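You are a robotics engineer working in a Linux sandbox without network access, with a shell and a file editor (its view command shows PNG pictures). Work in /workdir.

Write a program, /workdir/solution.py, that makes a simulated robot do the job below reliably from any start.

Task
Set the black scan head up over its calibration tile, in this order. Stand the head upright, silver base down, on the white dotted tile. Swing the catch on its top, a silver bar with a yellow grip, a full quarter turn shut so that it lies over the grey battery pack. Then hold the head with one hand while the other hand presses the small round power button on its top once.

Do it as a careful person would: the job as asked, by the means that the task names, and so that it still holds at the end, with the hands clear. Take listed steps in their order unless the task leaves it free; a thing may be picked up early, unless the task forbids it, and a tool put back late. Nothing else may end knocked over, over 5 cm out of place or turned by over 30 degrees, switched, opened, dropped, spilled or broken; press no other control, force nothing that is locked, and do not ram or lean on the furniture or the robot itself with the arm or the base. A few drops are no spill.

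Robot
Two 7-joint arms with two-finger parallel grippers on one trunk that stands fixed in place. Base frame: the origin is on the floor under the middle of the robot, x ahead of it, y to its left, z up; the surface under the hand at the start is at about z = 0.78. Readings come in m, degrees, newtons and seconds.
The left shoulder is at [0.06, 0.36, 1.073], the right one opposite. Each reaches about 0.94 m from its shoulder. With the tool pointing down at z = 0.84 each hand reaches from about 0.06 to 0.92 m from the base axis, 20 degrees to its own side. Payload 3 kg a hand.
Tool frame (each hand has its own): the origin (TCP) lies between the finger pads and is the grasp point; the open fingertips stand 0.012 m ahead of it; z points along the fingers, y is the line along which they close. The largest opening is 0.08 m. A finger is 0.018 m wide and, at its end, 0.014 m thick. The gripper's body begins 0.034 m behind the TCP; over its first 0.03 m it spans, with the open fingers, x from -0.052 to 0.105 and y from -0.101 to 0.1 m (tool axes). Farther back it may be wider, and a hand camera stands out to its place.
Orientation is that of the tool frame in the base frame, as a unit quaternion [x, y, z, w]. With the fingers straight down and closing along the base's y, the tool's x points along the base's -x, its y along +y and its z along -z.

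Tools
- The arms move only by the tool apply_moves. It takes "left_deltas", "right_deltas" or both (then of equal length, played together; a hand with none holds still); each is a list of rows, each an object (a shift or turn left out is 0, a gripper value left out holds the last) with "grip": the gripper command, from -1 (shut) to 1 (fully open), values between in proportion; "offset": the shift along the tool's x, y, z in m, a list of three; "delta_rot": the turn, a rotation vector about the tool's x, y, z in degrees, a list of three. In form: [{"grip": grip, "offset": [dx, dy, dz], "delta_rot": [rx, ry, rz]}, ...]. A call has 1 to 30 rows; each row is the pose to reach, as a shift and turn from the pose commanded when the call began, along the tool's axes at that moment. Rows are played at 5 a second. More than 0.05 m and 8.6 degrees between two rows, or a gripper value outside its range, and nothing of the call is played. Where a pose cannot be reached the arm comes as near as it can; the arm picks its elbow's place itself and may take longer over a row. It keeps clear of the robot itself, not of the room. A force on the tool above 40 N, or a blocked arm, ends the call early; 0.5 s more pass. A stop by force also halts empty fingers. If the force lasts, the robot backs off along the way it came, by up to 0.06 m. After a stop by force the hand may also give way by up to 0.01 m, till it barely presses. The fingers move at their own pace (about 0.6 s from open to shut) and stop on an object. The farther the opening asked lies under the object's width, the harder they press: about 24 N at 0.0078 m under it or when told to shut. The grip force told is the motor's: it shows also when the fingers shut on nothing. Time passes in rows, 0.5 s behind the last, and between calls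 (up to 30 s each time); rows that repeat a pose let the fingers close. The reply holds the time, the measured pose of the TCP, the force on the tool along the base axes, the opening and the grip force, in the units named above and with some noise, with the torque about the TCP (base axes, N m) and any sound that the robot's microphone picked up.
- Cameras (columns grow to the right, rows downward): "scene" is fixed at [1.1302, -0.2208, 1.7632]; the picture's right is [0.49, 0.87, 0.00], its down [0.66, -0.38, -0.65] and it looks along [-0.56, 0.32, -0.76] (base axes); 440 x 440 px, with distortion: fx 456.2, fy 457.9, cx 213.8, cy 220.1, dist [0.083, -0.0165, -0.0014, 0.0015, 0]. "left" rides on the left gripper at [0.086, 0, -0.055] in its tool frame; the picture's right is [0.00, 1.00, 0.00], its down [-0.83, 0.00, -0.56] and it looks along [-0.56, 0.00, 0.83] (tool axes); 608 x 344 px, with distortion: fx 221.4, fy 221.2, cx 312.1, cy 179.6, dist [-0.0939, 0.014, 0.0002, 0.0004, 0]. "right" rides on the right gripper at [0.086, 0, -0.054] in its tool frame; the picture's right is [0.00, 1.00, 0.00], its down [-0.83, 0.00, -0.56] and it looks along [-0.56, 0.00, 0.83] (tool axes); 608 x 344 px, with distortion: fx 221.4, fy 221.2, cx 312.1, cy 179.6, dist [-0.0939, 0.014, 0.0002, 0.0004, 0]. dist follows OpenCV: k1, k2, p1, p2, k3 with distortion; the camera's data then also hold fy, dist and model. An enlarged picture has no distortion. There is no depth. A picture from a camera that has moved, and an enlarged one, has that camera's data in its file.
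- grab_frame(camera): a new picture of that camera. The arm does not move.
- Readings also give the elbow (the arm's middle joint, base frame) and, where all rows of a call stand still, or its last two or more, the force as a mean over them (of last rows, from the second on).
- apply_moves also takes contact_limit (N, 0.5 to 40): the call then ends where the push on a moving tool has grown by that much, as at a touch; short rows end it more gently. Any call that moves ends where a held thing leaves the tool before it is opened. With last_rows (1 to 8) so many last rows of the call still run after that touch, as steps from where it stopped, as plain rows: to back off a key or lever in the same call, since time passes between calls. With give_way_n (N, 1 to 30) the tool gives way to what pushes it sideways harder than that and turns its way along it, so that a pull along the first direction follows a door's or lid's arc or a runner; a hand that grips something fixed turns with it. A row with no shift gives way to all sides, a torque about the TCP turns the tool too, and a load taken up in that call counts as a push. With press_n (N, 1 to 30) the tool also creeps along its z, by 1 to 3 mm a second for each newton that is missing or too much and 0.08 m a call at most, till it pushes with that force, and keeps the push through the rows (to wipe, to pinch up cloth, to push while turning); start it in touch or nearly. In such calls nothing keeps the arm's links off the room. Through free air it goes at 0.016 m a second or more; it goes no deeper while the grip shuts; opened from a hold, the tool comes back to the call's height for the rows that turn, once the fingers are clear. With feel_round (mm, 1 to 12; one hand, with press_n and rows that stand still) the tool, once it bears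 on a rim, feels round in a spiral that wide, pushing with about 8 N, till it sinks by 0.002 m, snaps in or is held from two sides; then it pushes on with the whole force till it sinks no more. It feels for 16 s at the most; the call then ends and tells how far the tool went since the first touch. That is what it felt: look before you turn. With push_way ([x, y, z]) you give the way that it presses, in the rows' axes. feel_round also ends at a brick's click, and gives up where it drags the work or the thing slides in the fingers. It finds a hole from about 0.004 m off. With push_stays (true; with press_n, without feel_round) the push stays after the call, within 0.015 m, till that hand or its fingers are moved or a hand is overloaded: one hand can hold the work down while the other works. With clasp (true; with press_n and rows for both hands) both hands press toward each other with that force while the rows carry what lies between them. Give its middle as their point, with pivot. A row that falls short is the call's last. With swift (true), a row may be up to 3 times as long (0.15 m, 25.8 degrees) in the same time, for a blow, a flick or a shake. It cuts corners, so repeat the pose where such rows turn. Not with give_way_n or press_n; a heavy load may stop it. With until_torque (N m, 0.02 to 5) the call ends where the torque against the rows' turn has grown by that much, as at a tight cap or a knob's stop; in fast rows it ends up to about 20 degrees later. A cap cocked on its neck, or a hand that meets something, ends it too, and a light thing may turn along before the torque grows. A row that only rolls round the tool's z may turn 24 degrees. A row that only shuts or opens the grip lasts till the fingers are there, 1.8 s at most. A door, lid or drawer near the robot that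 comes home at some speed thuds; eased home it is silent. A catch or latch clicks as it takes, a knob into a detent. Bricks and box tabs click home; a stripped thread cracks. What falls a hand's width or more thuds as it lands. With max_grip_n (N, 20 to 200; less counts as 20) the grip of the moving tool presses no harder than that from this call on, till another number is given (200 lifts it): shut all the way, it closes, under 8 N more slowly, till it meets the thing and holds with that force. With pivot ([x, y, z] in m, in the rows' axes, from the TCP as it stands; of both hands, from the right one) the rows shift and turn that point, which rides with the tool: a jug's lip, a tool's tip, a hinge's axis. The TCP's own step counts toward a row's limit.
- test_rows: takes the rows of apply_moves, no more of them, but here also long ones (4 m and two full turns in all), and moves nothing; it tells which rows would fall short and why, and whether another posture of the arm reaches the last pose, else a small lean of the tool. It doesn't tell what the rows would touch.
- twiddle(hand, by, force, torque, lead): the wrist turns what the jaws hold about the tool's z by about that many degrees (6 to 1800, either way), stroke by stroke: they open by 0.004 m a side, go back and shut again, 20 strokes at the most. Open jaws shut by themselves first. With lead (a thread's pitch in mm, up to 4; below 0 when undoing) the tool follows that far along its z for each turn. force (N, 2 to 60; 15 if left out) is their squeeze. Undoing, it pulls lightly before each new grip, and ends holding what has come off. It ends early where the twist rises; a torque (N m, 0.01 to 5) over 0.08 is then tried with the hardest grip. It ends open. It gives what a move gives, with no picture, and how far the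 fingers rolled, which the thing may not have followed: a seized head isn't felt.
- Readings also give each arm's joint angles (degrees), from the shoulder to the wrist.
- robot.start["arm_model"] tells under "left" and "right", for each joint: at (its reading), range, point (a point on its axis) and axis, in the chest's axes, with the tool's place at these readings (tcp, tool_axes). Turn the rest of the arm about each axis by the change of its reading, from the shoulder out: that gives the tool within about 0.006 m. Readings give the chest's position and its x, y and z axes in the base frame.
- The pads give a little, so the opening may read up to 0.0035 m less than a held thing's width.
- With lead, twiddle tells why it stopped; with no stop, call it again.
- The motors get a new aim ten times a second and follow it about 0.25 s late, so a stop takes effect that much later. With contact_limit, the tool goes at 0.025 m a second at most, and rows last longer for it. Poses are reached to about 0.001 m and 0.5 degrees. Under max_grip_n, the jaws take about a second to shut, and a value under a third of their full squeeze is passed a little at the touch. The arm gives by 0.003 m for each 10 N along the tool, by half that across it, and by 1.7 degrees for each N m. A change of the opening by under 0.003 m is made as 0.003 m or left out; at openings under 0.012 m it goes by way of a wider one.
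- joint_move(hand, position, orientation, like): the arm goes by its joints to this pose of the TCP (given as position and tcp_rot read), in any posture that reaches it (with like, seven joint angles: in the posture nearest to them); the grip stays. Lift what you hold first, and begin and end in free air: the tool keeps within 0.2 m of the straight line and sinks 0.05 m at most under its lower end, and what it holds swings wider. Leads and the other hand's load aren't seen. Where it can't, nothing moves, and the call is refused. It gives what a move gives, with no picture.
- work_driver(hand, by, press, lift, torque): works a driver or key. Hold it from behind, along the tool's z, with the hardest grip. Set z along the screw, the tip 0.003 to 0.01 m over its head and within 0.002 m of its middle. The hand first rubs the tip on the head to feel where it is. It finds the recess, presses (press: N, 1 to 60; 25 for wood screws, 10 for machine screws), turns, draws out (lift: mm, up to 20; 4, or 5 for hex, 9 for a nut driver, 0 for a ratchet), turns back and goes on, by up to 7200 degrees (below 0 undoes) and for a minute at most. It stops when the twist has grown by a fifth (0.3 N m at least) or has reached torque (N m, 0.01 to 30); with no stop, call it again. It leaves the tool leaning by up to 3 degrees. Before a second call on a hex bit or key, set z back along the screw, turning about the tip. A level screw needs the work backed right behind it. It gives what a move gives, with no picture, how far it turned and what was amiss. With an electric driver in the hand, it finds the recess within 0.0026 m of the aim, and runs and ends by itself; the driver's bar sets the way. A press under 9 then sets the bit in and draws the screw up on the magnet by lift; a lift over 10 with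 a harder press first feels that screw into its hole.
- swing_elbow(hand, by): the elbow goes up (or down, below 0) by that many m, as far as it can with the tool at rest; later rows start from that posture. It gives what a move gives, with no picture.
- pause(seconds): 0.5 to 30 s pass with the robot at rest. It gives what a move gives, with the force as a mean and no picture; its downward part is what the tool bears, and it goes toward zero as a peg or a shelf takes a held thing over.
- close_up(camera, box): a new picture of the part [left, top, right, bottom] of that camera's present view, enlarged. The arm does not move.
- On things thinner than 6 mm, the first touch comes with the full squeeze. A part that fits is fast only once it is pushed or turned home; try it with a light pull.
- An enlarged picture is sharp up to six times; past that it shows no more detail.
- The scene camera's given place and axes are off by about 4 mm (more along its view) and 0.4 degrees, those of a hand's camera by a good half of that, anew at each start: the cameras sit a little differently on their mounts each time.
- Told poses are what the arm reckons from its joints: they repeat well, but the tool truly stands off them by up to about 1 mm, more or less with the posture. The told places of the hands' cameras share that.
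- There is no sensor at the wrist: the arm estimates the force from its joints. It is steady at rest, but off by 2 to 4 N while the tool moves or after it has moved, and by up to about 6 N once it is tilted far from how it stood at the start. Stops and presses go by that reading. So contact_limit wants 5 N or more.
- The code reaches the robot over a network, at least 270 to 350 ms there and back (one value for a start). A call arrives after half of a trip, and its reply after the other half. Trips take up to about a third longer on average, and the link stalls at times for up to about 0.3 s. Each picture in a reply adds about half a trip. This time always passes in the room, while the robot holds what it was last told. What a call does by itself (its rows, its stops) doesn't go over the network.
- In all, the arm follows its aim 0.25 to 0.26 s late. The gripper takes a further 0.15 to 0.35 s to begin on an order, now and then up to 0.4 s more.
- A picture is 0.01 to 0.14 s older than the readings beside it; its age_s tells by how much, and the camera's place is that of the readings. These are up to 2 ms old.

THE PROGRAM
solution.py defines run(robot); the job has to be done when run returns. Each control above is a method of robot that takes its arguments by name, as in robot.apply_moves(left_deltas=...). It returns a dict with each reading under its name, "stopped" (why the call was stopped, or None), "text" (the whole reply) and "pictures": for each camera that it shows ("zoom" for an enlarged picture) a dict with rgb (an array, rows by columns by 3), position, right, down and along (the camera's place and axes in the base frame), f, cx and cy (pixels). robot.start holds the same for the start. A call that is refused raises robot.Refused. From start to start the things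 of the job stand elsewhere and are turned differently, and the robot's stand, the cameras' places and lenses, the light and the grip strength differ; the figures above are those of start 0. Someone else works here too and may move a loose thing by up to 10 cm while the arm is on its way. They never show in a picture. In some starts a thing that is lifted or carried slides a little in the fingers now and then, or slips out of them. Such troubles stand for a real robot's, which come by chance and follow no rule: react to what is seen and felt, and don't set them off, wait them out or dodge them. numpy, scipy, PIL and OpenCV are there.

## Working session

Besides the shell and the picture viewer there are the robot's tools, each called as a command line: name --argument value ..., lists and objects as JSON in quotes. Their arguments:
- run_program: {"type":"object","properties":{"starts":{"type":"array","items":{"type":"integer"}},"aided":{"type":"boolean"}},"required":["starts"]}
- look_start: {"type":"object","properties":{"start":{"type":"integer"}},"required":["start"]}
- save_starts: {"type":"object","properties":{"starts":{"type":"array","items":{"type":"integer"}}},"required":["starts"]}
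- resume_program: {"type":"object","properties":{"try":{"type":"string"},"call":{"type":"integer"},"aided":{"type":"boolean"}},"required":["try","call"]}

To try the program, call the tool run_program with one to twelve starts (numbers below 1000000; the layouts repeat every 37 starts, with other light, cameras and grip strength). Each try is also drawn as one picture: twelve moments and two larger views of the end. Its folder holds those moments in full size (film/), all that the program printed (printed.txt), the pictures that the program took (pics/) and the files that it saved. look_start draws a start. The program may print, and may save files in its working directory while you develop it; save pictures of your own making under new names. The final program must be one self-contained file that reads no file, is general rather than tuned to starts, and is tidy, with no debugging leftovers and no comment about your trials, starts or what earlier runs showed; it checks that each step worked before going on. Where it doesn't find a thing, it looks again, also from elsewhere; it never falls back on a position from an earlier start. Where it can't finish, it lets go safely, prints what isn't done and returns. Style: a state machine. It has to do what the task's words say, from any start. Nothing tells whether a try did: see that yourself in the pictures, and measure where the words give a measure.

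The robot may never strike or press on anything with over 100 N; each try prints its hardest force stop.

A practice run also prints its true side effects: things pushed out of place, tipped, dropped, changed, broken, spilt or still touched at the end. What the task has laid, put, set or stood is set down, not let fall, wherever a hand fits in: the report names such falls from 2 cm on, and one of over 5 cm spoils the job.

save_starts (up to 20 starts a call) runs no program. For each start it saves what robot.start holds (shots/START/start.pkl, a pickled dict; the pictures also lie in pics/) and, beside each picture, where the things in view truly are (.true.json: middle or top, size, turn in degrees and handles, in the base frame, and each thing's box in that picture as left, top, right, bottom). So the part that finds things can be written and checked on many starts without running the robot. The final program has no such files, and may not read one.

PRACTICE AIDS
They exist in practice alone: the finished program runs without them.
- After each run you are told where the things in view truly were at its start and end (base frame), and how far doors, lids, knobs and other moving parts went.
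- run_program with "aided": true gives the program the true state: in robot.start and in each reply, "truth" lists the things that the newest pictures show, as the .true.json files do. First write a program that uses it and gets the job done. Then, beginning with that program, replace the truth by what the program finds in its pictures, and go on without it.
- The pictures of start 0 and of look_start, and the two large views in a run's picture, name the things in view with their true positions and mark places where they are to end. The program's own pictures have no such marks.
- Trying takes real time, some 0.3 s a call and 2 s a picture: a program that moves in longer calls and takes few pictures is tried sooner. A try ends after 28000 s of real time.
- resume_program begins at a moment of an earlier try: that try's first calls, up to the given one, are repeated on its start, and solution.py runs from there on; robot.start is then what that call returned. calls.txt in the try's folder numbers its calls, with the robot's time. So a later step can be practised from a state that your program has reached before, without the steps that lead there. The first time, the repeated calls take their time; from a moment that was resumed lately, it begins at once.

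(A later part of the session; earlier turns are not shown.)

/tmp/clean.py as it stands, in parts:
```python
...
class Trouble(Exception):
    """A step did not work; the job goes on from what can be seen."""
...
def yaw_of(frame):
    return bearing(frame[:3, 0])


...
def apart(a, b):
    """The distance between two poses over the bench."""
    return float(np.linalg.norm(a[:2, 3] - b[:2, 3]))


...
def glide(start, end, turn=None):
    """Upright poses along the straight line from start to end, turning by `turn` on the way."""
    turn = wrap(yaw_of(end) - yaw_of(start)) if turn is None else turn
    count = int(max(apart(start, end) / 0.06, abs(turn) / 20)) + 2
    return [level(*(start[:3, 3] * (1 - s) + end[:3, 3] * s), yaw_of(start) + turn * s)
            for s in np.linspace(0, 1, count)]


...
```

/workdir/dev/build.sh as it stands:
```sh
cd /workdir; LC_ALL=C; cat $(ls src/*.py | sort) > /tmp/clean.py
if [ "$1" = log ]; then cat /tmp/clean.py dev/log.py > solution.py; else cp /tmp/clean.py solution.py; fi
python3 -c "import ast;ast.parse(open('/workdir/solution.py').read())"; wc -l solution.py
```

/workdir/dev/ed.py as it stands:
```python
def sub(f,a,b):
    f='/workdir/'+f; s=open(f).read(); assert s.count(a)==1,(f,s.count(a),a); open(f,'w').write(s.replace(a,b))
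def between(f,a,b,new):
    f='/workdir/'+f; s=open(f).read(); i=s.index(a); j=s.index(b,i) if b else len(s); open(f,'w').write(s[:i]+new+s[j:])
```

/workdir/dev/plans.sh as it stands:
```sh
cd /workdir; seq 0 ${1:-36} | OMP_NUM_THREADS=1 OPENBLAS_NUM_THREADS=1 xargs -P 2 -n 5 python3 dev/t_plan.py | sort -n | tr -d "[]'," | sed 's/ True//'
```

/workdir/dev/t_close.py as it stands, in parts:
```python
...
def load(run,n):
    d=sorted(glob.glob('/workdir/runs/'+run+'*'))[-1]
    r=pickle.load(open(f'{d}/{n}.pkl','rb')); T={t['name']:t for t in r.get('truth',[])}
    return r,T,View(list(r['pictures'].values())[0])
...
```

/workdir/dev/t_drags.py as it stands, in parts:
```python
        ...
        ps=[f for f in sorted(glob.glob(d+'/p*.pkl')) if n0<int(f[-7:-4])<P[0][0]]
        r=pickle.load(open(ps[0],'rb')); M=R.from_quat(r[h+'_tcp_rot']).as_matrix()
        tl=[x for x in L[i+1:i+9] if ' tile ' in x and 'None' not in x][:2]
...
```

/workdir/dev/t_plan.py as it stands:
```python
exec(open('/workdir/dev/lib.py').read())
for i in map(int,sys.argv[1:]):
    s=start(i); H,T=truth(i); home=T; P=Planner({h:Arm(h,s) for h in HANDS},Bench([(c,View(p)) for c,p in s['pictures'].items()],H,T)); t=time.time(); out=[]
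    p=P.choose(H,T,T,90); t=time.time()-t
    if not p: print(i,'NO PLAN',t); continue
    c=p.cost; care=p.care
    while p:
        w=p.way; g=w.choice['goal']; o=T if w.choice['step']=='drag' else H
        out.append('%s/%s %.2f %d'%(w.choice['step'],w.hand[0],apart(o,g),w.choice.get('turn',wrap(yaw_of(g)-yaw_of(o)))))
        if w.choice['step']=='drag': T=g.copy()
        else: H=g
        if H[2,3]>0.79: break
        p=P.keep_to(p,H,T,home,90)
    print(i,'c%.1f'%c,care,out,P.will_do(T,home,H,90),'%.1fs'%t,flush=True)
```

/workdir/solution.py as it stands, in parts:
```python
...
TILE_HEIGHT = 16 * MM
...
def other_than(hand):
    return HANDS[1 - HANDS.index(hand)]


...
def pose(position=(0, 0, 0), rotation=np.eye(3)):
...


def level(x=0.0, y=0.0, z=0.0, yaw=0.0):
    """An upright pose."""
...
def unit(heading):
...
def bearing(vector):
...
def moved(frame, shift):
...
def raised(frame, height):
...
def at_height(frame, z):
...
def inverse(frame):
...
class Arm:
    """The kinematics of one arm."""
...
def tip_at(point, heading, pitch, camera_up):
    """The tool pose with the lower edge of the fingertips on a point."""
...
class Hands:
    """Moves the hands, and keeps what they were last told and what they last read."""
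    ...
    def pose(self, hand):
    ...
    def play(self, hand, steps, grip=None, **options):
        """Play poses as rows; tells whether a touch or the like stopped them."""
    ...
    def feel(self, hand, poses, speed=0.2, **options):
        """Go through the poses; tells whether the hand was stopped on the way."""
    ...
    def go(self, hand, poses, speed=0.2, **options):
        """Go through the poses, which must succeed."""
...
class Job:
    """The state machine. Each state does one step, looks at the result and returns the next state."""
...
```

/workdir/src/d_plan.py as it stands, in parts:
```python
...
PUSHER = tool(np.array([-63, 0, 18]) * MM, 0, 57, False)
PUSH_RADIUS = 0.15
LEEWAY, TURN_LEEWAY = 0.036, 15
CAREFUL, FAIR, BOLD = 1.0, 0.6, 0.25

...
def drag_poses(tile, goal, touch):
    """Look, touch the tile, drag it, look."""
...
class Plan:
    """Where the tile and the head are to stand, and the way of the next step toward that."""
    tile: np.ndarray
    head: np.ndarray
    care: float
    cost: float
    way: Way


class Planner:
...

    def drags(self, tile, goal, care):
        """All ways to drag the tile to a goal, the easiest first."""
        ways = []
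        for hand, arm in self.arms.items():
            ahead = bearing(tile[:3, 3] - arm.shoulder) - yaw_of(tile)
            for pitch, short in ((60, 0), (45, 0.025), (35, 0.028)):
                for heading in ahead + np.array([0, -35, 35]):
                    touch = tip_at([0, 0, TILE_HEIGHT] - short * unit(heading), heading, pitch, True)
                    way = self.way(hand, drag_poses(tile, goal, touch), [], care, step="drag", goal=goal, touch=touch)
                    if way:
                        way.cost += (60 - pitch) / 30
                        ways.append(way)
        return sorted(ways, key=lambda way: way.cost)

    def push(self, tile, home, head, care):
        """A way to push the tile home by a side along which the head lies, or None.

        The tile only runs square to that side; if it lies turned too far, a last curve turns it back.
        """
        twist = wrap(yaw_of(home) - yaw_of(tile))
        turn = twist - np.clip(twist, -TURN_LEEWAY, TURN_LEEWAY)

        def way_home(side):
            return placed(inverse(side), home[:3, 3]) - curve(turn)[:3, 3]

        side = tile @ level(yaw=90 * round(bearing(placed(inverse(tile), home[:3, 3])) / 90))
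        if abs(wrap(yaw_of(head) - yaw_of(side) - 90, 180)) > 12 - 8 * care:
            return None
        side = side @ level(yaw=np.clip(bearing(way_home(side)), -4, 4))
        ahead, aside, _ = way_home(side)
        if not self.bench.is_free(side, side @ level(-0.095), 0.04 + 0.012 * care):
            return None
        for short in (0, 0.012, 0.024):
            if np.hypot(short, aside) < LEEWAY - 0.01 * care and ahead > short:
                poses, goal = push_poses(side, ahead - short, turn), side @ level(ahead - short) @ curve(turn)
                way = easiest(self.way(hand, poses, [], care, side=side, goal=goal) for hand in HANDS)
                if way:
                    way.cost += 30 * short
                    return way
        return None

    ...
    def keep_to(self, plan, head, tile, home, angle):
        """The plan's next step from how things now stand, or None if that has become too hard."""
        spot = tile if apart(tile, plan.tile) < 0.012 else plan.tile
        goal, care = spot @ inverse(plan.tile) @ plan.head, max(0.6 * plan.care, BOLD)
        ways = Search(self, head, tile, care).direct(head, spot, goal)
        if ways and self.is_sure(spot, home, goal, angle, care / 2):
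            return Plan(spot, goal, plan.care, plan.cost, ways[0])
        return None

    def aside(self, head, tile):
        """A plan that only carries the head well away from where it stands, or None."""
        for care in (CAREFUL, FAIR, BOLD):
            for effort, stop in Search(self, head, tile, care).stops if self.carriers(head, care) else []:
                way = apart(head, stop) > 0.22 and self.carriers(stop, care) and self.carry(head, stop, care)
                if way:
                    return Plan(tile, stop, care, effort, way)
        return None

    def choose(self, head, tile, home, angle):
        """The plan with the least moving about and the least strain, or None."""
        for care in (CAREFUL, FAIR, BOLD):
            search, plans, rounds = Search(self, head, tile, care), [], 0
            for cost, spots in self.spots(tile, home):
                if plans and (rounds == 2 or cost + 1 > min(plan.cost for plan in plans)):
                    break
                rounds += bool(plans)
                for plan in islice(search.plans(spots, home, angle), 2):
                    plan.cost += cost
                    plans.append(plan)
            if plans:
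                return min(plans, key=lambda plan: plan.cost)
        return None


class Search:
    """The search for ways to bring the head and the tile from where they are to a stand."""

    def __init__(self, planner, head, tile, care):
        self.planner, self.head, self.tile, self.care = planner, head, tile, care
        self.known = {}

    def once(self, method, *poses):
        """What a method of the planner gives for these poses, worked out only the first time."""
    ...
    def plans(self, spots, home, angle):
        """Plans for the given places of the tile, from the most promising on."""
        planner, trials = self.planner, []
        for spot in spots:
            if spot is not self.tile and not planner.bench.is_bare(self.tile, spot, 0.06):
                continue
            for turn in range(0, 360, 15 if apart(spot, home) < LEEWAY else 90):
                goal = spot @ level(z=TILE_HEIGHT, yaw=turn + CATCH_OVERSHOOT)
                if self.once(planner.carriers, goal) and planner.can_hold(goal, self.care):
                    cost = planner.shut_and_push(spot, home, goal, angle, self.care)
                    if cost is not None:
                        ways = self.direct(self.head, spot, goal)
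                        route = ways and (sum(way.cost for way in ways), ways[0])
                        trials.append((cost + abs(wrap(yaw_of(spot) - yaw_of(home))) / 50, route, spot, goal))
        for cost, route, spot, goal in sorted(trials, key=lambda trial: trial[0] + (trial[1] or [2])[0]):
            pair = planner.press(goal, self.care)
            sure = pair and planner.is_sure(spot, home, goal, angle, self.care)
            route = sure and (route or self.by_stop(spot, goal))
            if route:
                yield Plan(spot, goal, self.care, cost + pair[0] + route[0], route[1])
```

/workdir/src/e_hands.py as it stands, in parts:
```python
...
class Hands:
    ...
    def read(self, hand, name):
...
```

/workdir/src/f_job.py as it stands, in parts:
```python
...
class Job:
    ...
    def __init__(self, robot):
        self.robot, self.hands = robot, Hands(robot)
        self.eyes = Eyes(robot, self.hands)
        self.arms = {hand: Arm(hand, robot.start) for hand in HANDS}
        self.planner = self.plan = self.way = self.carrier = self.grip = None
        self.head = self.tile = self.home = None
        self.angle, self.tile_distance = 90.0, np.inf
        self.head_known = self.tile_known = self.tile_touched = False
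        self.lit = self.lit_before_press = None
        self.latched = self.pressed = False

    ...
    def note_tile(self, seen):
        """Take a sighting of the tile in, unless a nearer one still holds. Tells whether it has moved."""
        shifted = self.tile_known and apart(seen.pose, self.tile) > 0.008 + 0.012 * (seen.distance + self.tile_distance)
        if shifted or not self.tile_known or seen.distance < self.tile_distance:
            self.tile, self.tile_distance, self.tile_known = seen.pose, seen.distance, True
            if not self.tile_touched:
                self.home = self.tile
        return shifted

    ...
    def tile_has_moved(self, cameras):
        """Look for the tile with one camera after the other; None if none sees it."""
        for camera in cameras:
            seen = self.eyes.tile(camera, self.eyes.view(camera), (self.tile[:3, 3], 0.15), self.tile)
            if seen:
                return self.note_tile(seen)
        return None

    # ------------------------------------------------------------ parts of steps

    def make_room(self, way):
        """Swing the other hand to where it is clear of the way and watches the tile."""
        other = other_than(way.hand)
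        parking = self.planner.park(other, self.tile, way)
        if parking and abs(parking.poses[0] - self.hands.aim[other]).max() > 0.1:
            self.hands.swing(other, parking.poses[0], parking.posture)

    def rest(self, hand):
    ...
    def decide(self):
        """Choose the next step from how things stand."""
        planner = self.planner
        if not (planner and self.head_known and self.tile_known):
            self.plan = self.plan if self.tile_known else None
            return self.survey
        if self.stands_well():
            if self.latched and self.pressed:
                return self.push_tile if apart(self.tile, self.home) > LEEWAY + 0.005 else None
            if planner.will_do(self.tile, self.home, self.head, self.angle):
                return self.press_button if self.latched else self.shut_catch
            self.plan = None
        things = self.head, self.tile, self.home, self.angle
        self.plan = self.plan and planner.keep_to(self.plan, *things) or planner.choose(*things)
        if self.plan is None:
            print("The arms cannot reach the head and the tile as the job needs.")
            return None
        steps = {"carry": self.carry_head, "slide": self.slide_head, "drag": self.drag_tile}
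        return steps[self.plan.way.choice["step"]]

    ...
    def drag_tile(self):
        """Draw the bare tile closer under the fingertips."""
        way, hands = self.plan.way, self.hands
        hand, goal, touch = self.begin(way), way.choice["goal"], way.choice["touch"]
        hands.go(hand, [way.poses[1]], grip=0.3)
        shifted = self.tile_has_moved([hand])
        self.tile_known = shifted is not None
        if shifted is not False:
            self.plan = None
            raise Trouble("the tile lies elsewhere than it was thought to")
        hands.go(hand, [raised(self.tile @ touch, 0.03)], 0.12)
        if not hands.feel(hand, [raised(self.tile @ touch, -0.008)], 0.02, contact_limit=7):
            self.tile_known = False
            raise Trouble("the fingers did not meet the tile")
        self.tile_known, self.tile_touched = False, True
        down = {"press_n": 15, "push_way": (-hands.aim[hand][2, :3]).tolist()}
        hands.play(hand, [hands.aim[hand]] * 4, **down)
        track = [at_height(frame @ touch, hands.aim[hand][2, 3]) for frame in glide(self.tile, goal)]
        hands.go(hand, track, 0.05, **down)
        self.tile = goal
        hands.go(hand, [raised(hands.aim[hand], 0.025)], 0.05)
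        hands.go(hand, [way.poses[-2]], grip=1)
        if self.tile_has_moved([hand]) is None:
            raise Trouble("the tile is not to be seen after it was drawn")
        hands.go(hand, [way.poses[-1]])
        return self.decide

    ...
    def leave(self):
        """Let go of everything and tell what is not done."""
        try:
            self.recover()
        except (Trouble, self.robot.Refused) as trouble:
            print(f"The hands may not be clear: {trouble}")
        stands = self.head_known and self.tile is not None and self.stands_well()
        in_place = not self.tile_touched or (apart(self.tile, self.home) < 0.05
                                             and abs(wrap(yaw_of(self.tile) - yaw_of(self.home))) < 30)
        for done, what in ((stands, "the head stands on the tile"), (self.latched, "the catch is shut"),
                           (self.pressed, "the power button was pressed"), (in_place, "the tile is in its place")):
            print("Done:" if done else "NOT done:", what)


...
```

```bash
cd /workdir && python3 - <<'E'
exec(open('dev/ed.py').read())
sub('dev/t_drags.py',"M=R.from_quat(r[h+'_tcp_rot']).as_matrix()","p=r['pictures'][h]; M=np.zeros((3,3)); M[:,2]=0.83*np.array(p['along'])-0.56*np.array(p['down'])")
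E
python3 dev/t_drags.py 032; python3 dev/t_drags.py 028 030| cut -c1-120
```

```text
032_start224 left pitch 60 hand went [-128. -125.   -0.] tile went [-128. -126.] [3.4, 4.5, 14.2]
032_start225 left pitch 60 hand went [  -9. -544.    0.] tile went [  -9. -542.] [-2.1, 8.5, 16.4]
032_start226 left pitch 60 hand went [-173.  -46.   -0.] tile went [-174.  -47.] [6.6, 0.2, 14.7]
032_start227 left pitch 35 hand went [-204.  125.  -15.] tile went [-14.   4.] [9.1, -3.7, 14.7]
032_start227 left pitch 35 hand went [-191.  120.   -1.] tile went [-165.  107.] [6.0, -4.4, 13.3]
032_start227 left pitch 60 hand went [-17.  19.   0.] tile went [-17.  16.] [5.9, -3.2, 14.2]
032_start227 left pitch 60 hand went [-1.  1.  0.] tile went [-3.  2.] [0.2, -1.3, 20.8]
032_start238 left pitch 61 hand went [-252. -164.    0.] tile went [-294. -118.] [5.8, 3.0, 15.4]
032_start238 left pitch 61 hand went [ 44. -45.   0.] tile went [ 43. -43.] [0.1, 3.4, 15.0]
032_start242 right pitch 45 hand went [-198.  -50.    0.] tile went [-195.  -50.] [6.0, -0.6, 13.6]
032_start243 left pitch 45 hand went [-105.  -12.   -0.] tile went [-112.  -14.] [5.1, 1.9, 15.5]
032_start245 left pitch 45 hand went [-159.  -55.    0.] tile went [-165.  -58.] [3.4, 0.1, 12.8]
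032_start251 left pitch 45 hand went [-195.   73.   -0.] tile went [-166.   63.] [5.3, -2.7, 12.1]
032_start251 left pitch 60 hand went [-24.  20.   0.] tile went [-25.  20.] [3.5, -3.5, 13.2]
032_start253 left pitch 60 hand went [-117. -205.   -0.] tile went [-116. -204.] [3.2, 4.6, 13.5]
032_start254 left pitch 46 hand went [-193.   77.    0.] tile went [-186.  149.] [7.3, -1.4, 11.3]
032_start254 left pitch 60 hand went [ -5. -67.  -0.] tile went [ -7. -64.] [1.2, 2.5, 14.8]
032_start258 right pitch 60 hand went [-115.  -19.   -0.] tile went [-116.  -18.] [4.6, 2.7, 11.1]
/028_start60 left pitch 45 hand went [-131.  -49.    0.] tile went None [4.4, 0.7, 15.4]
/028_start61 left pitch 61 hand went [-24.   4.  -0.] tile went None [4.8, -1.5, 16.3]
/028_start62 left pitch 60 hand went [-27.  -5.  -0.] tile went None [4.7, 2.1, 14.2]
/028_start63 left pitch 60 hand went [-257. -158.    0.] tile went None [4.8, 5.2, 14.5]
/028_start65 left pitch 60 hand went [-25.  -9.  -0.] tile went None [3.4, 1.6, 15.6]
/028_start66 left pitch 45 hand went [-189.   73.   -0.] tile went None [5.1, -1.2, 14.0]
/028_start66 left pitch 60 hand went [-20.  22.   0.] tile went None [5.5, -2.2, 16.1]
/028_start67 left pitch 60 hand went [-209. -169.    0.] tile went None [3.1, 3.7, 18.7]
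/028_start68 left pitch 60 hand went [-118. -209.   -0.] tile went None [0.0, 5.0, 14.3]
/028_start69 left pitch 45 hand went [-202.  127.    0.] tile went None [3.9, -2.1, 16.0]
/028_start69 left pitch 61 hand went [-1. 12.  0.] tile went None [3.8, -4.0, 14.8]
/028_start69 left pitch 60 hand went [ -1. -71.   0.] tile went None [2.2, 4.7, 14.3]
/028_start70 left pitch 45 hand went [-141.   59.    0.] tile went None [-0.3, -0.2, 15.8]
/028_start73 right pitch 60 hand went [-118.  -18.    0.] tile went None [3.4, 2.7, 9.4]
/030_start49 left pitch 60 hand went [-97.  62.   0.] tile went None [1.1, -2.4, -0.6]
/030_start53 left pitch 60 hand went [-146.  -16.    0.] tile went None [3.6, 1.4, 14.6]
/030_start66 left pitch 45 hand went [-181.    1.    0.] tile went None [6.4, -0.8, 16.3]
/030_start68 left pitch 60 hand went [-143. -107.    0.] tile went None [3.6, 2.6, 15.3]
/030_start73 right pitch 60 hand went [-113.   36.    0.] tile went None [3.2, 1.1, 15.7]
/030_start74 left pitch 60 hand went [-226. -153.   -0.] tile went None [1.3, 3.4, 16.5]
```

```bash
cd /workdir && cat > dev/ex23.py <<'E'


def run(robot):
    J=Job(robot); go=J.hands.go
    def tr(tag,hand):
        for c in (hand,'scene',other_than(hand)):
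            for t in robot.grab_frame(camera=c).get('truth',[]):
                if t['name']=='calibration tile':
                    T=level(*t['centre'][:2],.78,t['yaw']); D=inverse(T)@J.hands.pose(hand)
                    print(tag,'tile',np.round(t['centre'],3),t['yaw'],'tilt',t['tilt'],'hand in tile',(D[:3,3]*1e3).round(),round(bearing(D[:3,2])),'pitch',round(np.degrees(np.arcsin(-D[2,2]))),J.hands.read(hand,'ft_force')); return
        print(tag,'unseen')
    def go2(hand,poses,speed=.2,**o):
        if 'press_n' not in o: return go(hand,poses,speed,**o)
        tr('before',hand)
        for p in poses[1:]:
            go(hand,[at_height(p,J.hands.aim[hand][2,3])],speed,**o); tr('step',hand)
        go(hand,[raised(J.hands.aim[hand],.025)],.05); tr('lifted',hand)
        raise SystemError
    J.hands.go=go2
    try: J.run()
    except SystemError: pass
E
sh dev/build.sh; cat dev/ex23.py >> solution.py
```

```text
1673 solution.py
```

run_program --starts '[251,227,254]' --aided true

```text
start 251: the program ran to its end; ended at 33 s after 23 calls; force stops 0; side effects: calibration tile was pushed out of place; picture: runs/034_start251/film.png
truly, at the start (base frame, m): black scan head middle [0.383, -0.115, 0.868], turned -142.0 degrees; calibration tile middle [0.921, 0.211, 0.788], turned 48.0 degrees; pack catch lever middle [0.374, -0.106, 0.964], turned to 90.0 degrees (shut 0.0, open 90.0); scan head power button middle [0.357, -0.16, 0.923], slid to -0.0 (shut 0.0, open 0.002); battery pack middle [0.413, -0.092, 0.939], turned -142.0 degrees
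truly, at the end (base frame, m): black scan head middle [0.383, -0.115, 0.868], turned -142.0 degrees; calibration tile middle [0.652, 0.294, 0.788], turned 59.0 degrees; pack catch lever middle [0.374, -0.106, 0.964], turned to 90.0 degrees (shut 0.0, open 90.0); scan head power button middle [0.357, -0.16, 0.923], slid to -0.0 (shut 0.0, open 0.002); red thread cap middle [1.053, 0.233, 0.796], turned -128.0 degrees; welded bracket middle [1.078, 0.265, 0.815], turned -128.0 degrees; battery pack middle [0.413, -0.092, 0.939], turned -142.0 degrees
truly, parts that move: pack catch lever turns from 0 (shut) to 90 (open) degrees: 90 at the start, 90 to 90 on the way, 90 at the end; scan head power button slides from 0 (shut) to 2 (open) mm: -0 at the start, -0 to -0 on the way, -0 at the end; parts scale tare button slides from 0 (shut) to 2 (open) mm: -0 at the start, -0 to -0 on the way, -0 at the end; reset button slides from 0 (shut) to 4 (open) mm: -0 at the start, -0 to -0 on the way, -0 at the end; hatch down button slides from 0 (shut) to 4 (open) mm: -0 at the start, -0 to -0 on the way, -0 at the end
before tile [0.844 0.231 0.788] 46.0 tilt 0 hand in tile [ 38. -39.  30.] -91 pitch 45 [-2.7, 0.3, 15.0]
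step tile [0.8   0.245 0.788] 47.0 tilt 0 hand in tile [ 37. -36.  30.] -86 pitch 45 [4.8, -2.4, 16.3]
step tile [0.75  0.263 0.788] 51.0 tilt 0 hand in tile [ 37. -36.  30.] -86 pitch 45 [6.6, -3.5, 14.8]
step tile [0.702 0.277 0.788] 56.0 tilt 0 hand in tile [ 37. -35.  30.] -85 pitch 45 [4.9, -0.3, 14.8]
step tile [0.655 0.293 0.788] 59.0 tilt 0 hand in tile [ 37. -35.  30.] -84 pitch 45 [3.6, -3.0, 14.8]
lifted tile [0.652 0.294 0.788] 59.0 tilt 0 hand in tile [ 38. -35.  49.] -84 pitch 46 [-0.8, -0.1, 0.3]

start 227: the program ran to its end; ended at 158 s after 67 calls; force stops 0; side effects: none; picture: runs/034_start227/film.png
truly, at the start (base frame, m): black scan head middle [0.646, 0.12, 0.868], turned 85.0 degrees; calibration tile middle [0.938, 0.095, 0.788], turned 136.0 degrees; pack catch lever middle [0.658, 0.12, 0.964], turned to 90.0 degrees (shut 0.0, open 90.0); scan head power button middle [0.631, 0.169, 0.923], slid to -0.0 (shut 0.0, open 0.002); battery pack middle [0.643, 0.082, 0.939], turned 85.0 degrees
truly, at the end (base frame, m): black scan head middle [0.588, 0.059, 0.868], turned 56.0 degrees; calibration tile middle [0.908, 0.107, 0.788], turned 131.0 degrees; pack catch lever middle [0.599, 0.053, 0.964], turned to 90.0 degrees (shut 0.0, open 90.0); scan head power button middle [0.599, 0.109, 0.923], slid to -0.0 (shut 0.0, open 0.002); battery pack middle [0.566, 0.027, 0.939], turned 56.0 degrees; red thread cap middle [1.088, 0.268, 0.796], turned -128.0 degrees; welded bracket middle [1.114, 0.301, 0.815], turned -128.0 degrees; red thread cap middle [0.965, -0.089, 0.796], turned -141.0 degrees; welded bracket middle [0.997, -0.064, 0.815], turned -141.0 degrees
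truly, parts that move: pack catch lever turns from 0 (shut) to 90 (open) degrees: 90 at the start, 90 to 90 on the way, 90 at the end; scan head power button slides from 0 (shut) to 2 (open) mm: -0 at the start, -0 to -0 on the way, -0 at the end; emergency stop button slides from 0 (shut) to 8 (open) mm: 0 at the start, 0 to 0 on the way, 0 at the end; reset button slides from 0 (shut) to 4 (open) mm: -0 at the start, -0 to -0 on the way, -0 at the end; hatch down button slides from 0 (shut) to 4 (open) mm: -0 at the start, -0 to -0 on the way, -0 at the end; near clamp lever turns from 0 (shut) to 90 (open) degrees: 0 at the start, 0 to 0 on the way, 0 at the end; hatch up button slides from 0 (shut) to 4 (open) mm: -0 at the start, -0 to -0 on the way, -0 at the end
before tile [0.938 0.095 0.788] 136.0 tilt 0 hand in tile [28. -7. 31.] 172 pitch 34 [-0.3, -0.1, 13.7]
drag_tile: the left hand fell short
before tile [0.936 0.096 0.788] 136.0 tilt 0 hand in tile [28. -8. 30.] 172 pitch 34 [0.5, 1.1, 13.6]
step tile [0.908 0.107 0.788] 131.0 tilt 0 hand in tile [63.  2. 20.] -180 pitch 35 [0.9, 1.5, 2.3]
step tile [0.908 0.107 0.788] 131.0 tilt 0 hand in tile [115.  17.  16.] -178 pitch 36 [8.9, -3.9, 13.8]
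step tile [0.908 0.107 0.788] 131.0 tilt 0 hand in tile [175.  35.  17.] -175 pitch 35 [9.7, -4.0, 16.5]
step tile [0.908 0.107 0.788] 131.0 tilt 0 hand in tile [232.  53.  17.] -173 pitch 35 [9.8, -5.4, 15.1]
lifted tile [0.908 0.107 0.788] 131.0 tilt 0 hand in tile [238.  53.  33.] -173 pitch 34 [0.9, 0.0, -2.5]

start 254: the program ran to its end; ended at 79 s after 48 calls; force stops 0; side effects: none; picture: runs/034_start254/film.png
truly, at the start (base frame, m): black scan head middle [0.523, -0.023, 0.868], turned -51.0 degrees; calibration tile middle [0.94, 0.18, 0.788], turned 147.0 degrees; pack catch lever middle [0.515, -0.033, 0.964], turned to 90.0 degrees (shut 0.0, open 90.0); scan head power button middle [0.569, -0.049, 0.923], slid to -0.0 (shut 0.0, open 0.002); battery pack middle [0.499, 0.006, 0.939], turned -51.0 degrees; wire brush middle [0.576, -0.301, 0.8], turned 139.0 degrees
truly, at the end (base frame, m): black scan head middle [0.464, -0.024, 0.868], turned 10.0 degrees; calibration tile middle [0.979, 0.131, 0.788], turned 145.0 degrees; pack catch lever middle [0.467, -0.036, 0.964], turned to 90.0 degrees (shut 0.0, open 90.0); scan head power button middle [0.508, 0.003, 0.923], slid to -0.0 (shut 0.0, open 0.002)
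truly, parts that move: pack catch lever turns from 0 (shut) to 90 (open) degrees: 90 at the start, 90 to 90 on the way, 90 at the end; scan head power button slides from 0 (shut) to 2 (open) mm: -0 at the start, -0 to -0 on the way, -0 at the end
drag_tile: the fingers did not meet the tile
The arms cannot reach the head and the tile as the job needs.
NOT done: the head stands on the tile
NOT done: the catch is shut
NOT done: the power button was pressed
Done: the tile is in its place
```

```bash
cd /workdir && grep -n "press_n\|joint_move\|contact_limit" runs/034_start227/calls.txt | cut -c1-160 | tail -20; head -c 1200 runs/034_start227/calls.txt; echo; python3 - <<'E'
import json
for t in json.load(open('/workdir/shots/227/pics/000_left.true.json'))['things']:
    if 'tile' in t['name']: print(t)
E
```

```text
4:4 35.0 s joint_move
5:5 37.9 s joint_move
28:28 75.0 s joint_move
38:38 89.4 s joint_move
48:48 133.7 s joint_move
49:49 134.8 s joint_move
1 0.6 s close_up
2 1.4 s close_up
3 2.1 s close_up
4 35.0 s joint_move
5 37.9 s joint_move
6 38.2 s test_rows
7 39.8 s apply_moves
8 40.1 s grab_frame
9 42.1 s apply_moves
10 42.4 s grab_frame
11 44.0 s apply_moves
12 46.6 s apply_moves
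13 48.6 s apply_moves
14 50.8 s apply_moves
15 51.1 s grab_frame
16 53.5 s apply_moves
17 53.8 s grab_frame
18 55.1 s apply_moves
19 57.9 s apply_moves
20 59.0 s apply_moves
21 59.3 s grab_frame
22 63.0 s apply_moves
23 65.0 s apply_moves
24 68.5 s apply_moves
25 70.0 s apply_moves
26 70.3 s grab_frame
27 72.5 s apply_moves
28 75.0 s joint_move
29 75.3 s test_rows
30 77.3 s apply_moves
31 77.7 s grab_frame
32 78.2 s close_up
33 81.0 s apply_moves
34 84.0 s apply_moves
35 85.7 s apply_moves
36 86.0 s grab_frame
37 87.1 s apply_moves
38 89.4 s joint_move
39 91.4 s apply_moves
40 93.3 s apply_moves
41 96.3 s apply_moves
42 98.3 s apply_moves
43 98.6 s grab_frame
44 99.1 s grab_frame
45 99.6 s grab_frame
46 100.4 s close_up
47 101.2 s close_up
48 133.7 s joint_move
49 134.8 s joint_move
50 135.2 s test_rows
51 137.2 s apply_moves
52 137.5 s grab_frame
53 138.1 s close_up
54 140.7 s apply_moves
55 143.7 s apply_moves
56 145.3 s apply_moves
57 145.6 s gra
{'name': 'calibration tile', 'centre': [0.938, 0.095, 0.788], 'size': [0.1, 0.1, 0.016], 'yaw': 136.0, 'tilt': 0, 'foot_top_z': [0.78, 0.796], 'box': [213, 172, 258, 210]}
```

```bash
cd /workdir && cat > dev/ex24.py <<'E'


def run(robot):
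    H=Hands(robot); hand='left'; arm=Arm(hand,robot.start) if 'arm_model' in robot.start else None
    def tile():
        for c in (hand,'scene','right'):
            for t in robot.grab_frame(camera=c).get('truth',[]):
                if t['name']=='calibration tile': return level(*t['centre'][:2],.78,t['yaw']),t['tilt']
    hd=bearing(H.aim[hand][:3,2]); T,_=tile(); back=T[:3,3]*1
    for pitch,press,grip,short,speed in ((35,15,.3,.02,.05),(35,25,.3,.02,.05),(35,15,.3,.02,.015),(40,15,.3,.028,.05),(45,15,.3,.028,.05),(45,15,-1,.035,.05),(35,15,-1,.028,.05)):
        T,_=tile(); touch=tip_at(T[:3,3]+[0,0,TILE_HEIGHT]-short*unit(hd),hd,pitch,True)
        H.feel(hand,[raised(touch,.02)],.08,grip=grip); H.grip(hand,grip)
        H.feel(hand,[raised(touch,-.008)],.02,contact_limit=7); z0=H.pose(hand)[2,3]-touch[2,3]
        down={"press_n": press, "push_way": (-H.aim[hand][2, :3]).tolist()}
        H.play(hand,[H.aim[hand]]*4,**down); p0=H.pose(hand)[:3,3]; T0,t0=tile(); f0=H.read(hand,'ft_force')
        H.feel(hand,[moved(H.aim[hand],-.012*unit(hd))],speed,**down); p1=H.pose(hand)[:3,3]; T1,t1=tile(); f1=H.read(hand,'ft_force')
        H.feel(hand,[moved(H.aim[hand],.012*unit(hd))],speed,**down); p2=H.pose(hand)[:3,3]; T2,t2=tile()
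        mm=lambda v:(np.asarray(v)*1e3).round().astype(int).tolist()
        print(pitch,press,grip,speed,'touch z',mm(z0),'tilt',t0,t1,'hand',mm(p1-p0),'tile',mm((T1-T0)[:2,3]),f0,f1,'back: hand',mm(p2-p1),'tile',mm((T2-T1)[:2,3]),H.read(hand,'joint angles')[3])
        H.feel(hand,[raised(H.aim[hand],.025)],.05)
E
sh dev/build.sh; cat dev/ex24.py >> solution.py
```

```text
1673 solution.py
```

resume_program --try "runs/034_start227" --call 33 --aided true

```text
start 227: the program ran to its end; ended at 164 s after 78 calls; force stops 0; side effects: none; picture: runs/035_start227/film.png
truly, at the start (base frame, m): black scan head middle [0.646, 0.12, 0.868], turned 85.0 degrees; calibration tile middle [0.938, 0.095, 0.788], turned 136.0 degrees; pack catch lever middle [0.658, 0.12, 0.964], turned to 90.0 degrees (shut 0.0, open 90.0); scan head power button middle [0.631, 0.169, 0.923], slid to -0.0 (shut 0.0, open 0.002); battery pack middle [0.643, 0.082, 0.939], turned 85.0 degrees
truly, at the end (base frame, m): black scan head middle [0.588, 0.059, 0.868], turned 56.0 degrees; calibration tile middle [0.944, 0.1, 0.788], turned 132.0 degrees; pack catch lever middle [0.599, 0.053, 0.964], turned to 90.0 degrees (shut 0.0, open 90.0); scan head power button middle [0.599, 0.109, 0.923], slid to -0.0 (shut 0.0, open 0.002); welded bracket middle [0.997, -0.064, 0.815], turned -141.0 degrees; red thread cap middle [0.965, -0.089, 0.796], turned -141.0 degrees; red thread cap middle [1.088, 0.268, 0.796], turned -128.0 degrees; welded bracket middle [1.114, 0.301, 0.815], turned -128.0 degrees; emergency stop button middle [1.135, -0.166, 0.87], slid to 0.0 (shut 0.0, open 0.008); battery pack middle [0.566, 0.027, 0.939], turned 56.0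 degrees
truly, parts that move: pack catch lever turns from 0 (shut) to 90 (open) degrees: 90 at the start, 90 to 90 on the way, 90 at the end; scan head power button slides from 0 (shut) to 2 (open) mm: -0 at the start, -0 to -0 on the way, -0 at the end; emergency stop button slides from 0 (shut) to 8 (open) mm: 0 at the start, 0 to 0 on the way, 0 at the end; near clamp lever turns from 0 (shut) to 90 (open) degrees: 0 at the start, 0 to 0 on the way, 0 at the end; far clamp lever turns from 0 (shut) to 90 (open) degrees: 0 at the start, 0 to 0 on the way, 0 at the end
35 15 0.3 0.05 touch z 1 tilt 0 0 hand [-5, 10, -1] tile [0, 0] [-0.8, -0.1, 9.3] [1.9, -2.9, 13.0] back: hand [6, -6, 0] tile [0, -1] 24.4
35 25 0.3 0.05 touch z 0 tilt 0 0 hand [-6, 8, 0] tile [-4, 4] [3.3, -1.0, 17.9] [5.4, -2.9, 22.7] back: hand [5, -4, 0] tile [5, -3] 26.1
35 15 0.3 0.015 touch z 1 tilt 0 0 hand [-6, 10, 0] tile [-5, 2] [0.1, 0.1, 13.6] [3.0, -2.0, 15.3] back: hand [7, -9, 0] tile [0, -1] 24.7
40 15 0.3 0.05 touch z 1 tilt 0 0 hand [-7, 9, 0] tile [-2, 1] [-0.4, 1.0, 13.8] [2.0, 0.2, 16.9] back: hand [7, -8, 0] tile [2, -2] 35.0
45 15 0.3 0.05 touch z 1 tilt 0 0 hand [-6, 9, 0] tile [-5, 8] [-0.7, 0.4, 4.6] [6.0, -3.8, 13.7] back: hand [6, -5, 0] tile [5, -5] 28.3
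45 15 -1 0.05 touch z 0 tilt 0 0 hand [-6, 9, 0] tile [-6, 9] [-2.7, 1.4, 15.0] [6.3, -2.7, 13.8] back: hand [8, -8, 0] tile [8, -8] 36.7
35 15 -1 0.05 touch z 1 tilt 0 0 hand [-7, 9, 0] tile [0, 1] [-0.8, 0.4, 15.0] [1.8, -1.3, 15.7] back: hand [8, -8, 0] tile [3, -4] 36.9
```

```bash
cd /workdir && python3 - <<'E'
exec(open('dev/ed.py').read())
between('src/d_plan.py',"    def drags(self","    def push(self",'''    def drags(self, tile, goal, care):
        """All ways to drag the tile to a goal, the easiest first; the farthest is first tugged by its corner."""
        nearer, ways = moved(tile, 0.06 * unit(bearing(goal[:3, 3] - tile[:3, 3]))), []
        for hand, arm in self.arms.items():
            ahead = bearing(tile[:3, 3] - arm.shoulder) - yaw_of(tile)
            corner = -0.054 * unit(ahead // 90 * 90 + 45)
            for heading in ahead + np.array([0, -35, 35]):
                for cost, point, pitch, spread, end in ((0.0, 0, 60, 0.3, goal),
                                                        (0.5, -0.025 * unit(heading), FLATTEST_DRAG, 0.3, goal),
                                                        (2.0, corner, FLATTEST_DRAG, -1, nearer)):
                    touch = tip_at(point + np.array([0, 0, TILE_HEIGHT]), heading, pitch, True)
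                    way = self.way(hand, drag_poses(tile, end, touch), [], care,
                                   step="drag", goal=end, touch=touch, spread=spread)
                    if way:
                        way.cost += cost
                        ways.append(way)
        return sorted(ways, key=lambda way: way.cost)

''')
sub('src/d_plan.py',"PUSH_RADIUS = 0.15\n","PUSH_RADIUS = 0.15\nFLATTEST_DRAG = 46  # flatter fingers touch with their smooth sides instead of their pads\n")
sub('src/d_plan.py','''    tile: np.ndarray
    head: np.ndarray
    care: float''','''    tile: np.ndarray
    head: np.ndarray
    home: np.ndarray
    care: float''')
sub('src/d_plan.py','"""Where the tile and the head are to stand, and the way of the next step toward that."""','"""Where the tile and the head are to stand, where the tile is to end, and the way of the next step."""')
sub('src/d_plan.py',"return Plan(spot, goal, plan.care, plan.cost, ways[0])","return Plan(spot, goal, home, plan.care, plan.cost, ways[0])")
sub('src/d_plan.py',"return Plan(tile, stop, care, effort, way)","return Plan(tile, stop, tile, care, effort, way)")
sub('src/d_plan.py',"yield Plan(spot, goal, self.care,","yield Plan(spot, goal, home, self.care,")
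between('src/d_plan.py',"    def choose(","class Search",'''    def choose(self, head, tile, homes, angle):
        """The plan with the least moving about and the least strain, or None. The tile may end at any home."""
        for care in (CAREFUL, FAIR, BOLD):
            search = Search(self, head, tile, care)
            for home in homes:
                plan = search.best_plan(home, angle)
                if plan:
                    return plan
        return None


''')
open('src/d_plan.py','a').write('''
    def best_plan(self, home, angle):
        """The cheapest plan from the nearest places for the tile that allow one, or None."""
        plans, rounds = [], 0
        for cost, spots in self.planner.spots(self.tile, home):
            if plans and (rounds == 2 or cost + 1 > min(plan.cost for plan in plans)):
                break
            rounds += bool(plans)
            for plan in islice(self.plans(spots, home, angle), 2):
                plan.cost += cost
                plans.append(plan)
        return min(plans, key=lambda plan: plan.cost, default=None)
''')
f='src/f_job.py'
sub(f,"self.head = self.tile = self.home = None","self.head = self.tile = self.home = self.first_home = None")
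sub(f,"self.head_known = self.tile_known = self.tile_touched = False","self.head_known = self.tile_known = self.home_fixed = False")
sub(f,'''            if not self.tile_touched:
                self.home = self.tile
''','''            self.home = self.home if self.home_fixed else self.tile
            self.first_home = self.tile if self.first_home is None else self.first_home
''')
between(f,"        things = self.head, self.tile, self.home, self.angle","        steps = {",'''        homes = [self.home, self.first_home] if apart(self.home, self.first_home) > 0.025 else [self.home]
        self.plan = (self.plan and planner.keep_to(self.plan, self.head, self.tile, self.home, self.angle)
                     or planner.choose(self.head, self.tile, homes, self.angle))
        if self.plan is None:
            print("The arms cannot reach the head and the tile as the job needs.")
            return None
        if self.plan.home is not self.home:
            self.home, self.home_fixed = self.plan.home, True
''')
sub(f,"in_place = not self.tile_touched or (apart(self.tile, self.home) < 0.05\n                                             and","in_place = self.tile is None or (apart(self.tile, self.home) < 0.05\n                                         and")
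between(f,"        hands.go(hand, [way.poses[1]], grip=0.3)","        self.tile = goal",'''        hands.go(hand, [way.poses[1]], grip=1)
        self.sight_tile(hand)
        hands.go(hand, [raised(self.tile @ touch, 0.06)], 0.12)
        self.sight_tile(hand)
        hands.go(hand, [raised(self.tile @ touch, 0.02)], 0.05, grip=way.choice["spread"])
        self.tile_known = False
        if not hands.feel(hand, [raised(self.tile @ touch, -0.008)], 0.02, contact_limit=7):
            raise Trouble("the fingers did not meet the tile")
        self.home_fixed = True
        down = {"press_n": 15, "push_way": (-hands.aim[hand][2, :3]).tolist()}
        hands.play(hand, [hands.aim[hand]] * 4, **down)
        for frame in glide(self.tile, goal)[1:]:
            hands.go(hand, [at_height(frame @ touch, hands.aim[hand][2, 3])], 0.05, **down)
            if hands.aim[hand][2, 3] < (frame @ touch)[2, 3] - TILE_HEIGHT / 2:
                raise Trouble("the fingers slid off the tile")
''')
sub(f,'''    # ------------------------------------------------------------ parts of steps
''','''    def sight_tile(self, hand):
        """Look at the tile from close by; it must be about where it was thought to be."""
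        shifted = self.tile_has_moved([hand])
        self.tile_known = shifted is not None
        if shifted is not False:
            self.plan = None
            raise Trouble("the tile lies elsewhere than it was thought to")

    # ------------------------------------------------------------ parts of steps
''')
sub('dev/t_plan.py',"P.choose(H,T,T,90)","P.choose(H,T,[T],90)")
E
grep -n "tile_touched" src/*.py dev/log.py dev/fault.py; sh dev/build.sh log; cat dev/t_mc.py dev/mc_lib.py; OMP_NUM_THREADS=1 python3 dev/t_plan.py 5 32 21 29 4
```

```text
1753 solution.py
exec(open('/workdir/dev/mc_lib.py').read())
for k in map(int,sys.argv[1:]):
    P,H,T=case(k); i=k%37; home=T; t=time.time(); out=[]
    d='H %.2f %.2f %.0f T %.2f %.2f %.0f'%(*H[:2,3],yaw_of(H),*T[:2,3],yaw_of(T))
    p=P.choose(H,T,T,90); t=time.time()-t
    if not p: print(k,i,'NO PLAN',d,'%.0fs'%t,flush=True); continue
    c=p.cost; care=p.care
    for _ in range(8):
        w=p.way; g=w.choice['goal']
        out.append('%s/%s'%(w.choice['step'],w.hand[0]))
        if w.choice['step']=='drag': T=g.copy()
        else: H=g
        if H[2,3]>0.79: break
        p=P.keep_to(p,H,T) or P.choose(H,T,home,90)
        if not p: out.append('LOST'); break
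    print(k,i,'c%.1f'%c,care,out,P.will_do(T,home,H,90),'%.0fs'%t,d if care<1 else '',flush=True)
exec(open('/workdir/dev/lib.py').read())
def case(k):
    i=k%37; rng=np.random.default_rng(k)
    s=start(i); H0,T0=truth(i); A={h:Arm(h,s) for h in HANDS}; B=Bench([(c,View(p)) for c,p in s['pictures'].items()],H0,T0)
    near=lambda F:min(np.linalg.norm(F[:2,3]-a.shoulder[:2]) for a in A.values())
    gap=lambda F:gaps_to_line(B.not_bare,F,F).min()
    while True:
        H=moved(H0,[*rng.uniform(-.04,.04,2),0])@level(yaw=rng.uniform(0,360)); T=moved(T0,[*rng.uniform(-.04,.04,2),0])@level(yaw=rng.uniform(0,360))
        if near(H)<=.9 and near(T)<=.925 and apart(H,T)>.175 and gap(H)>min(.09,gap(H0)-.005) and gap(T)>min(.08,gap(T0)-.005): return Planner(A,B),H,T
5 c8.6 1.0 ['carry/l 0.13 -30', 'drag/l 0.06 0', 'drag/l 0.06 0', 'drag/l 0.09 20', 'carry/l 0.25 13'] True 2.6s
32 c7.1 1.0 ['carry/r 0.08 60', 'drag/l 0.21 9', 'carry/l 0.45 60'] True 2.3s
21 c5.4 1.0 ['drag/l 0.12 -19', 'carry/r 0.24 -22'] True 3.6s
29 c5.1 1.0 ['drag/l 0.21 20', 'carry/l 0.53 212'] True 1.2s
4 c6.0 1.0 ['slide/l 0.19 60', 'drag/l 0.15 -20', 'carry/l 0.28 51'] True 3.6s
```

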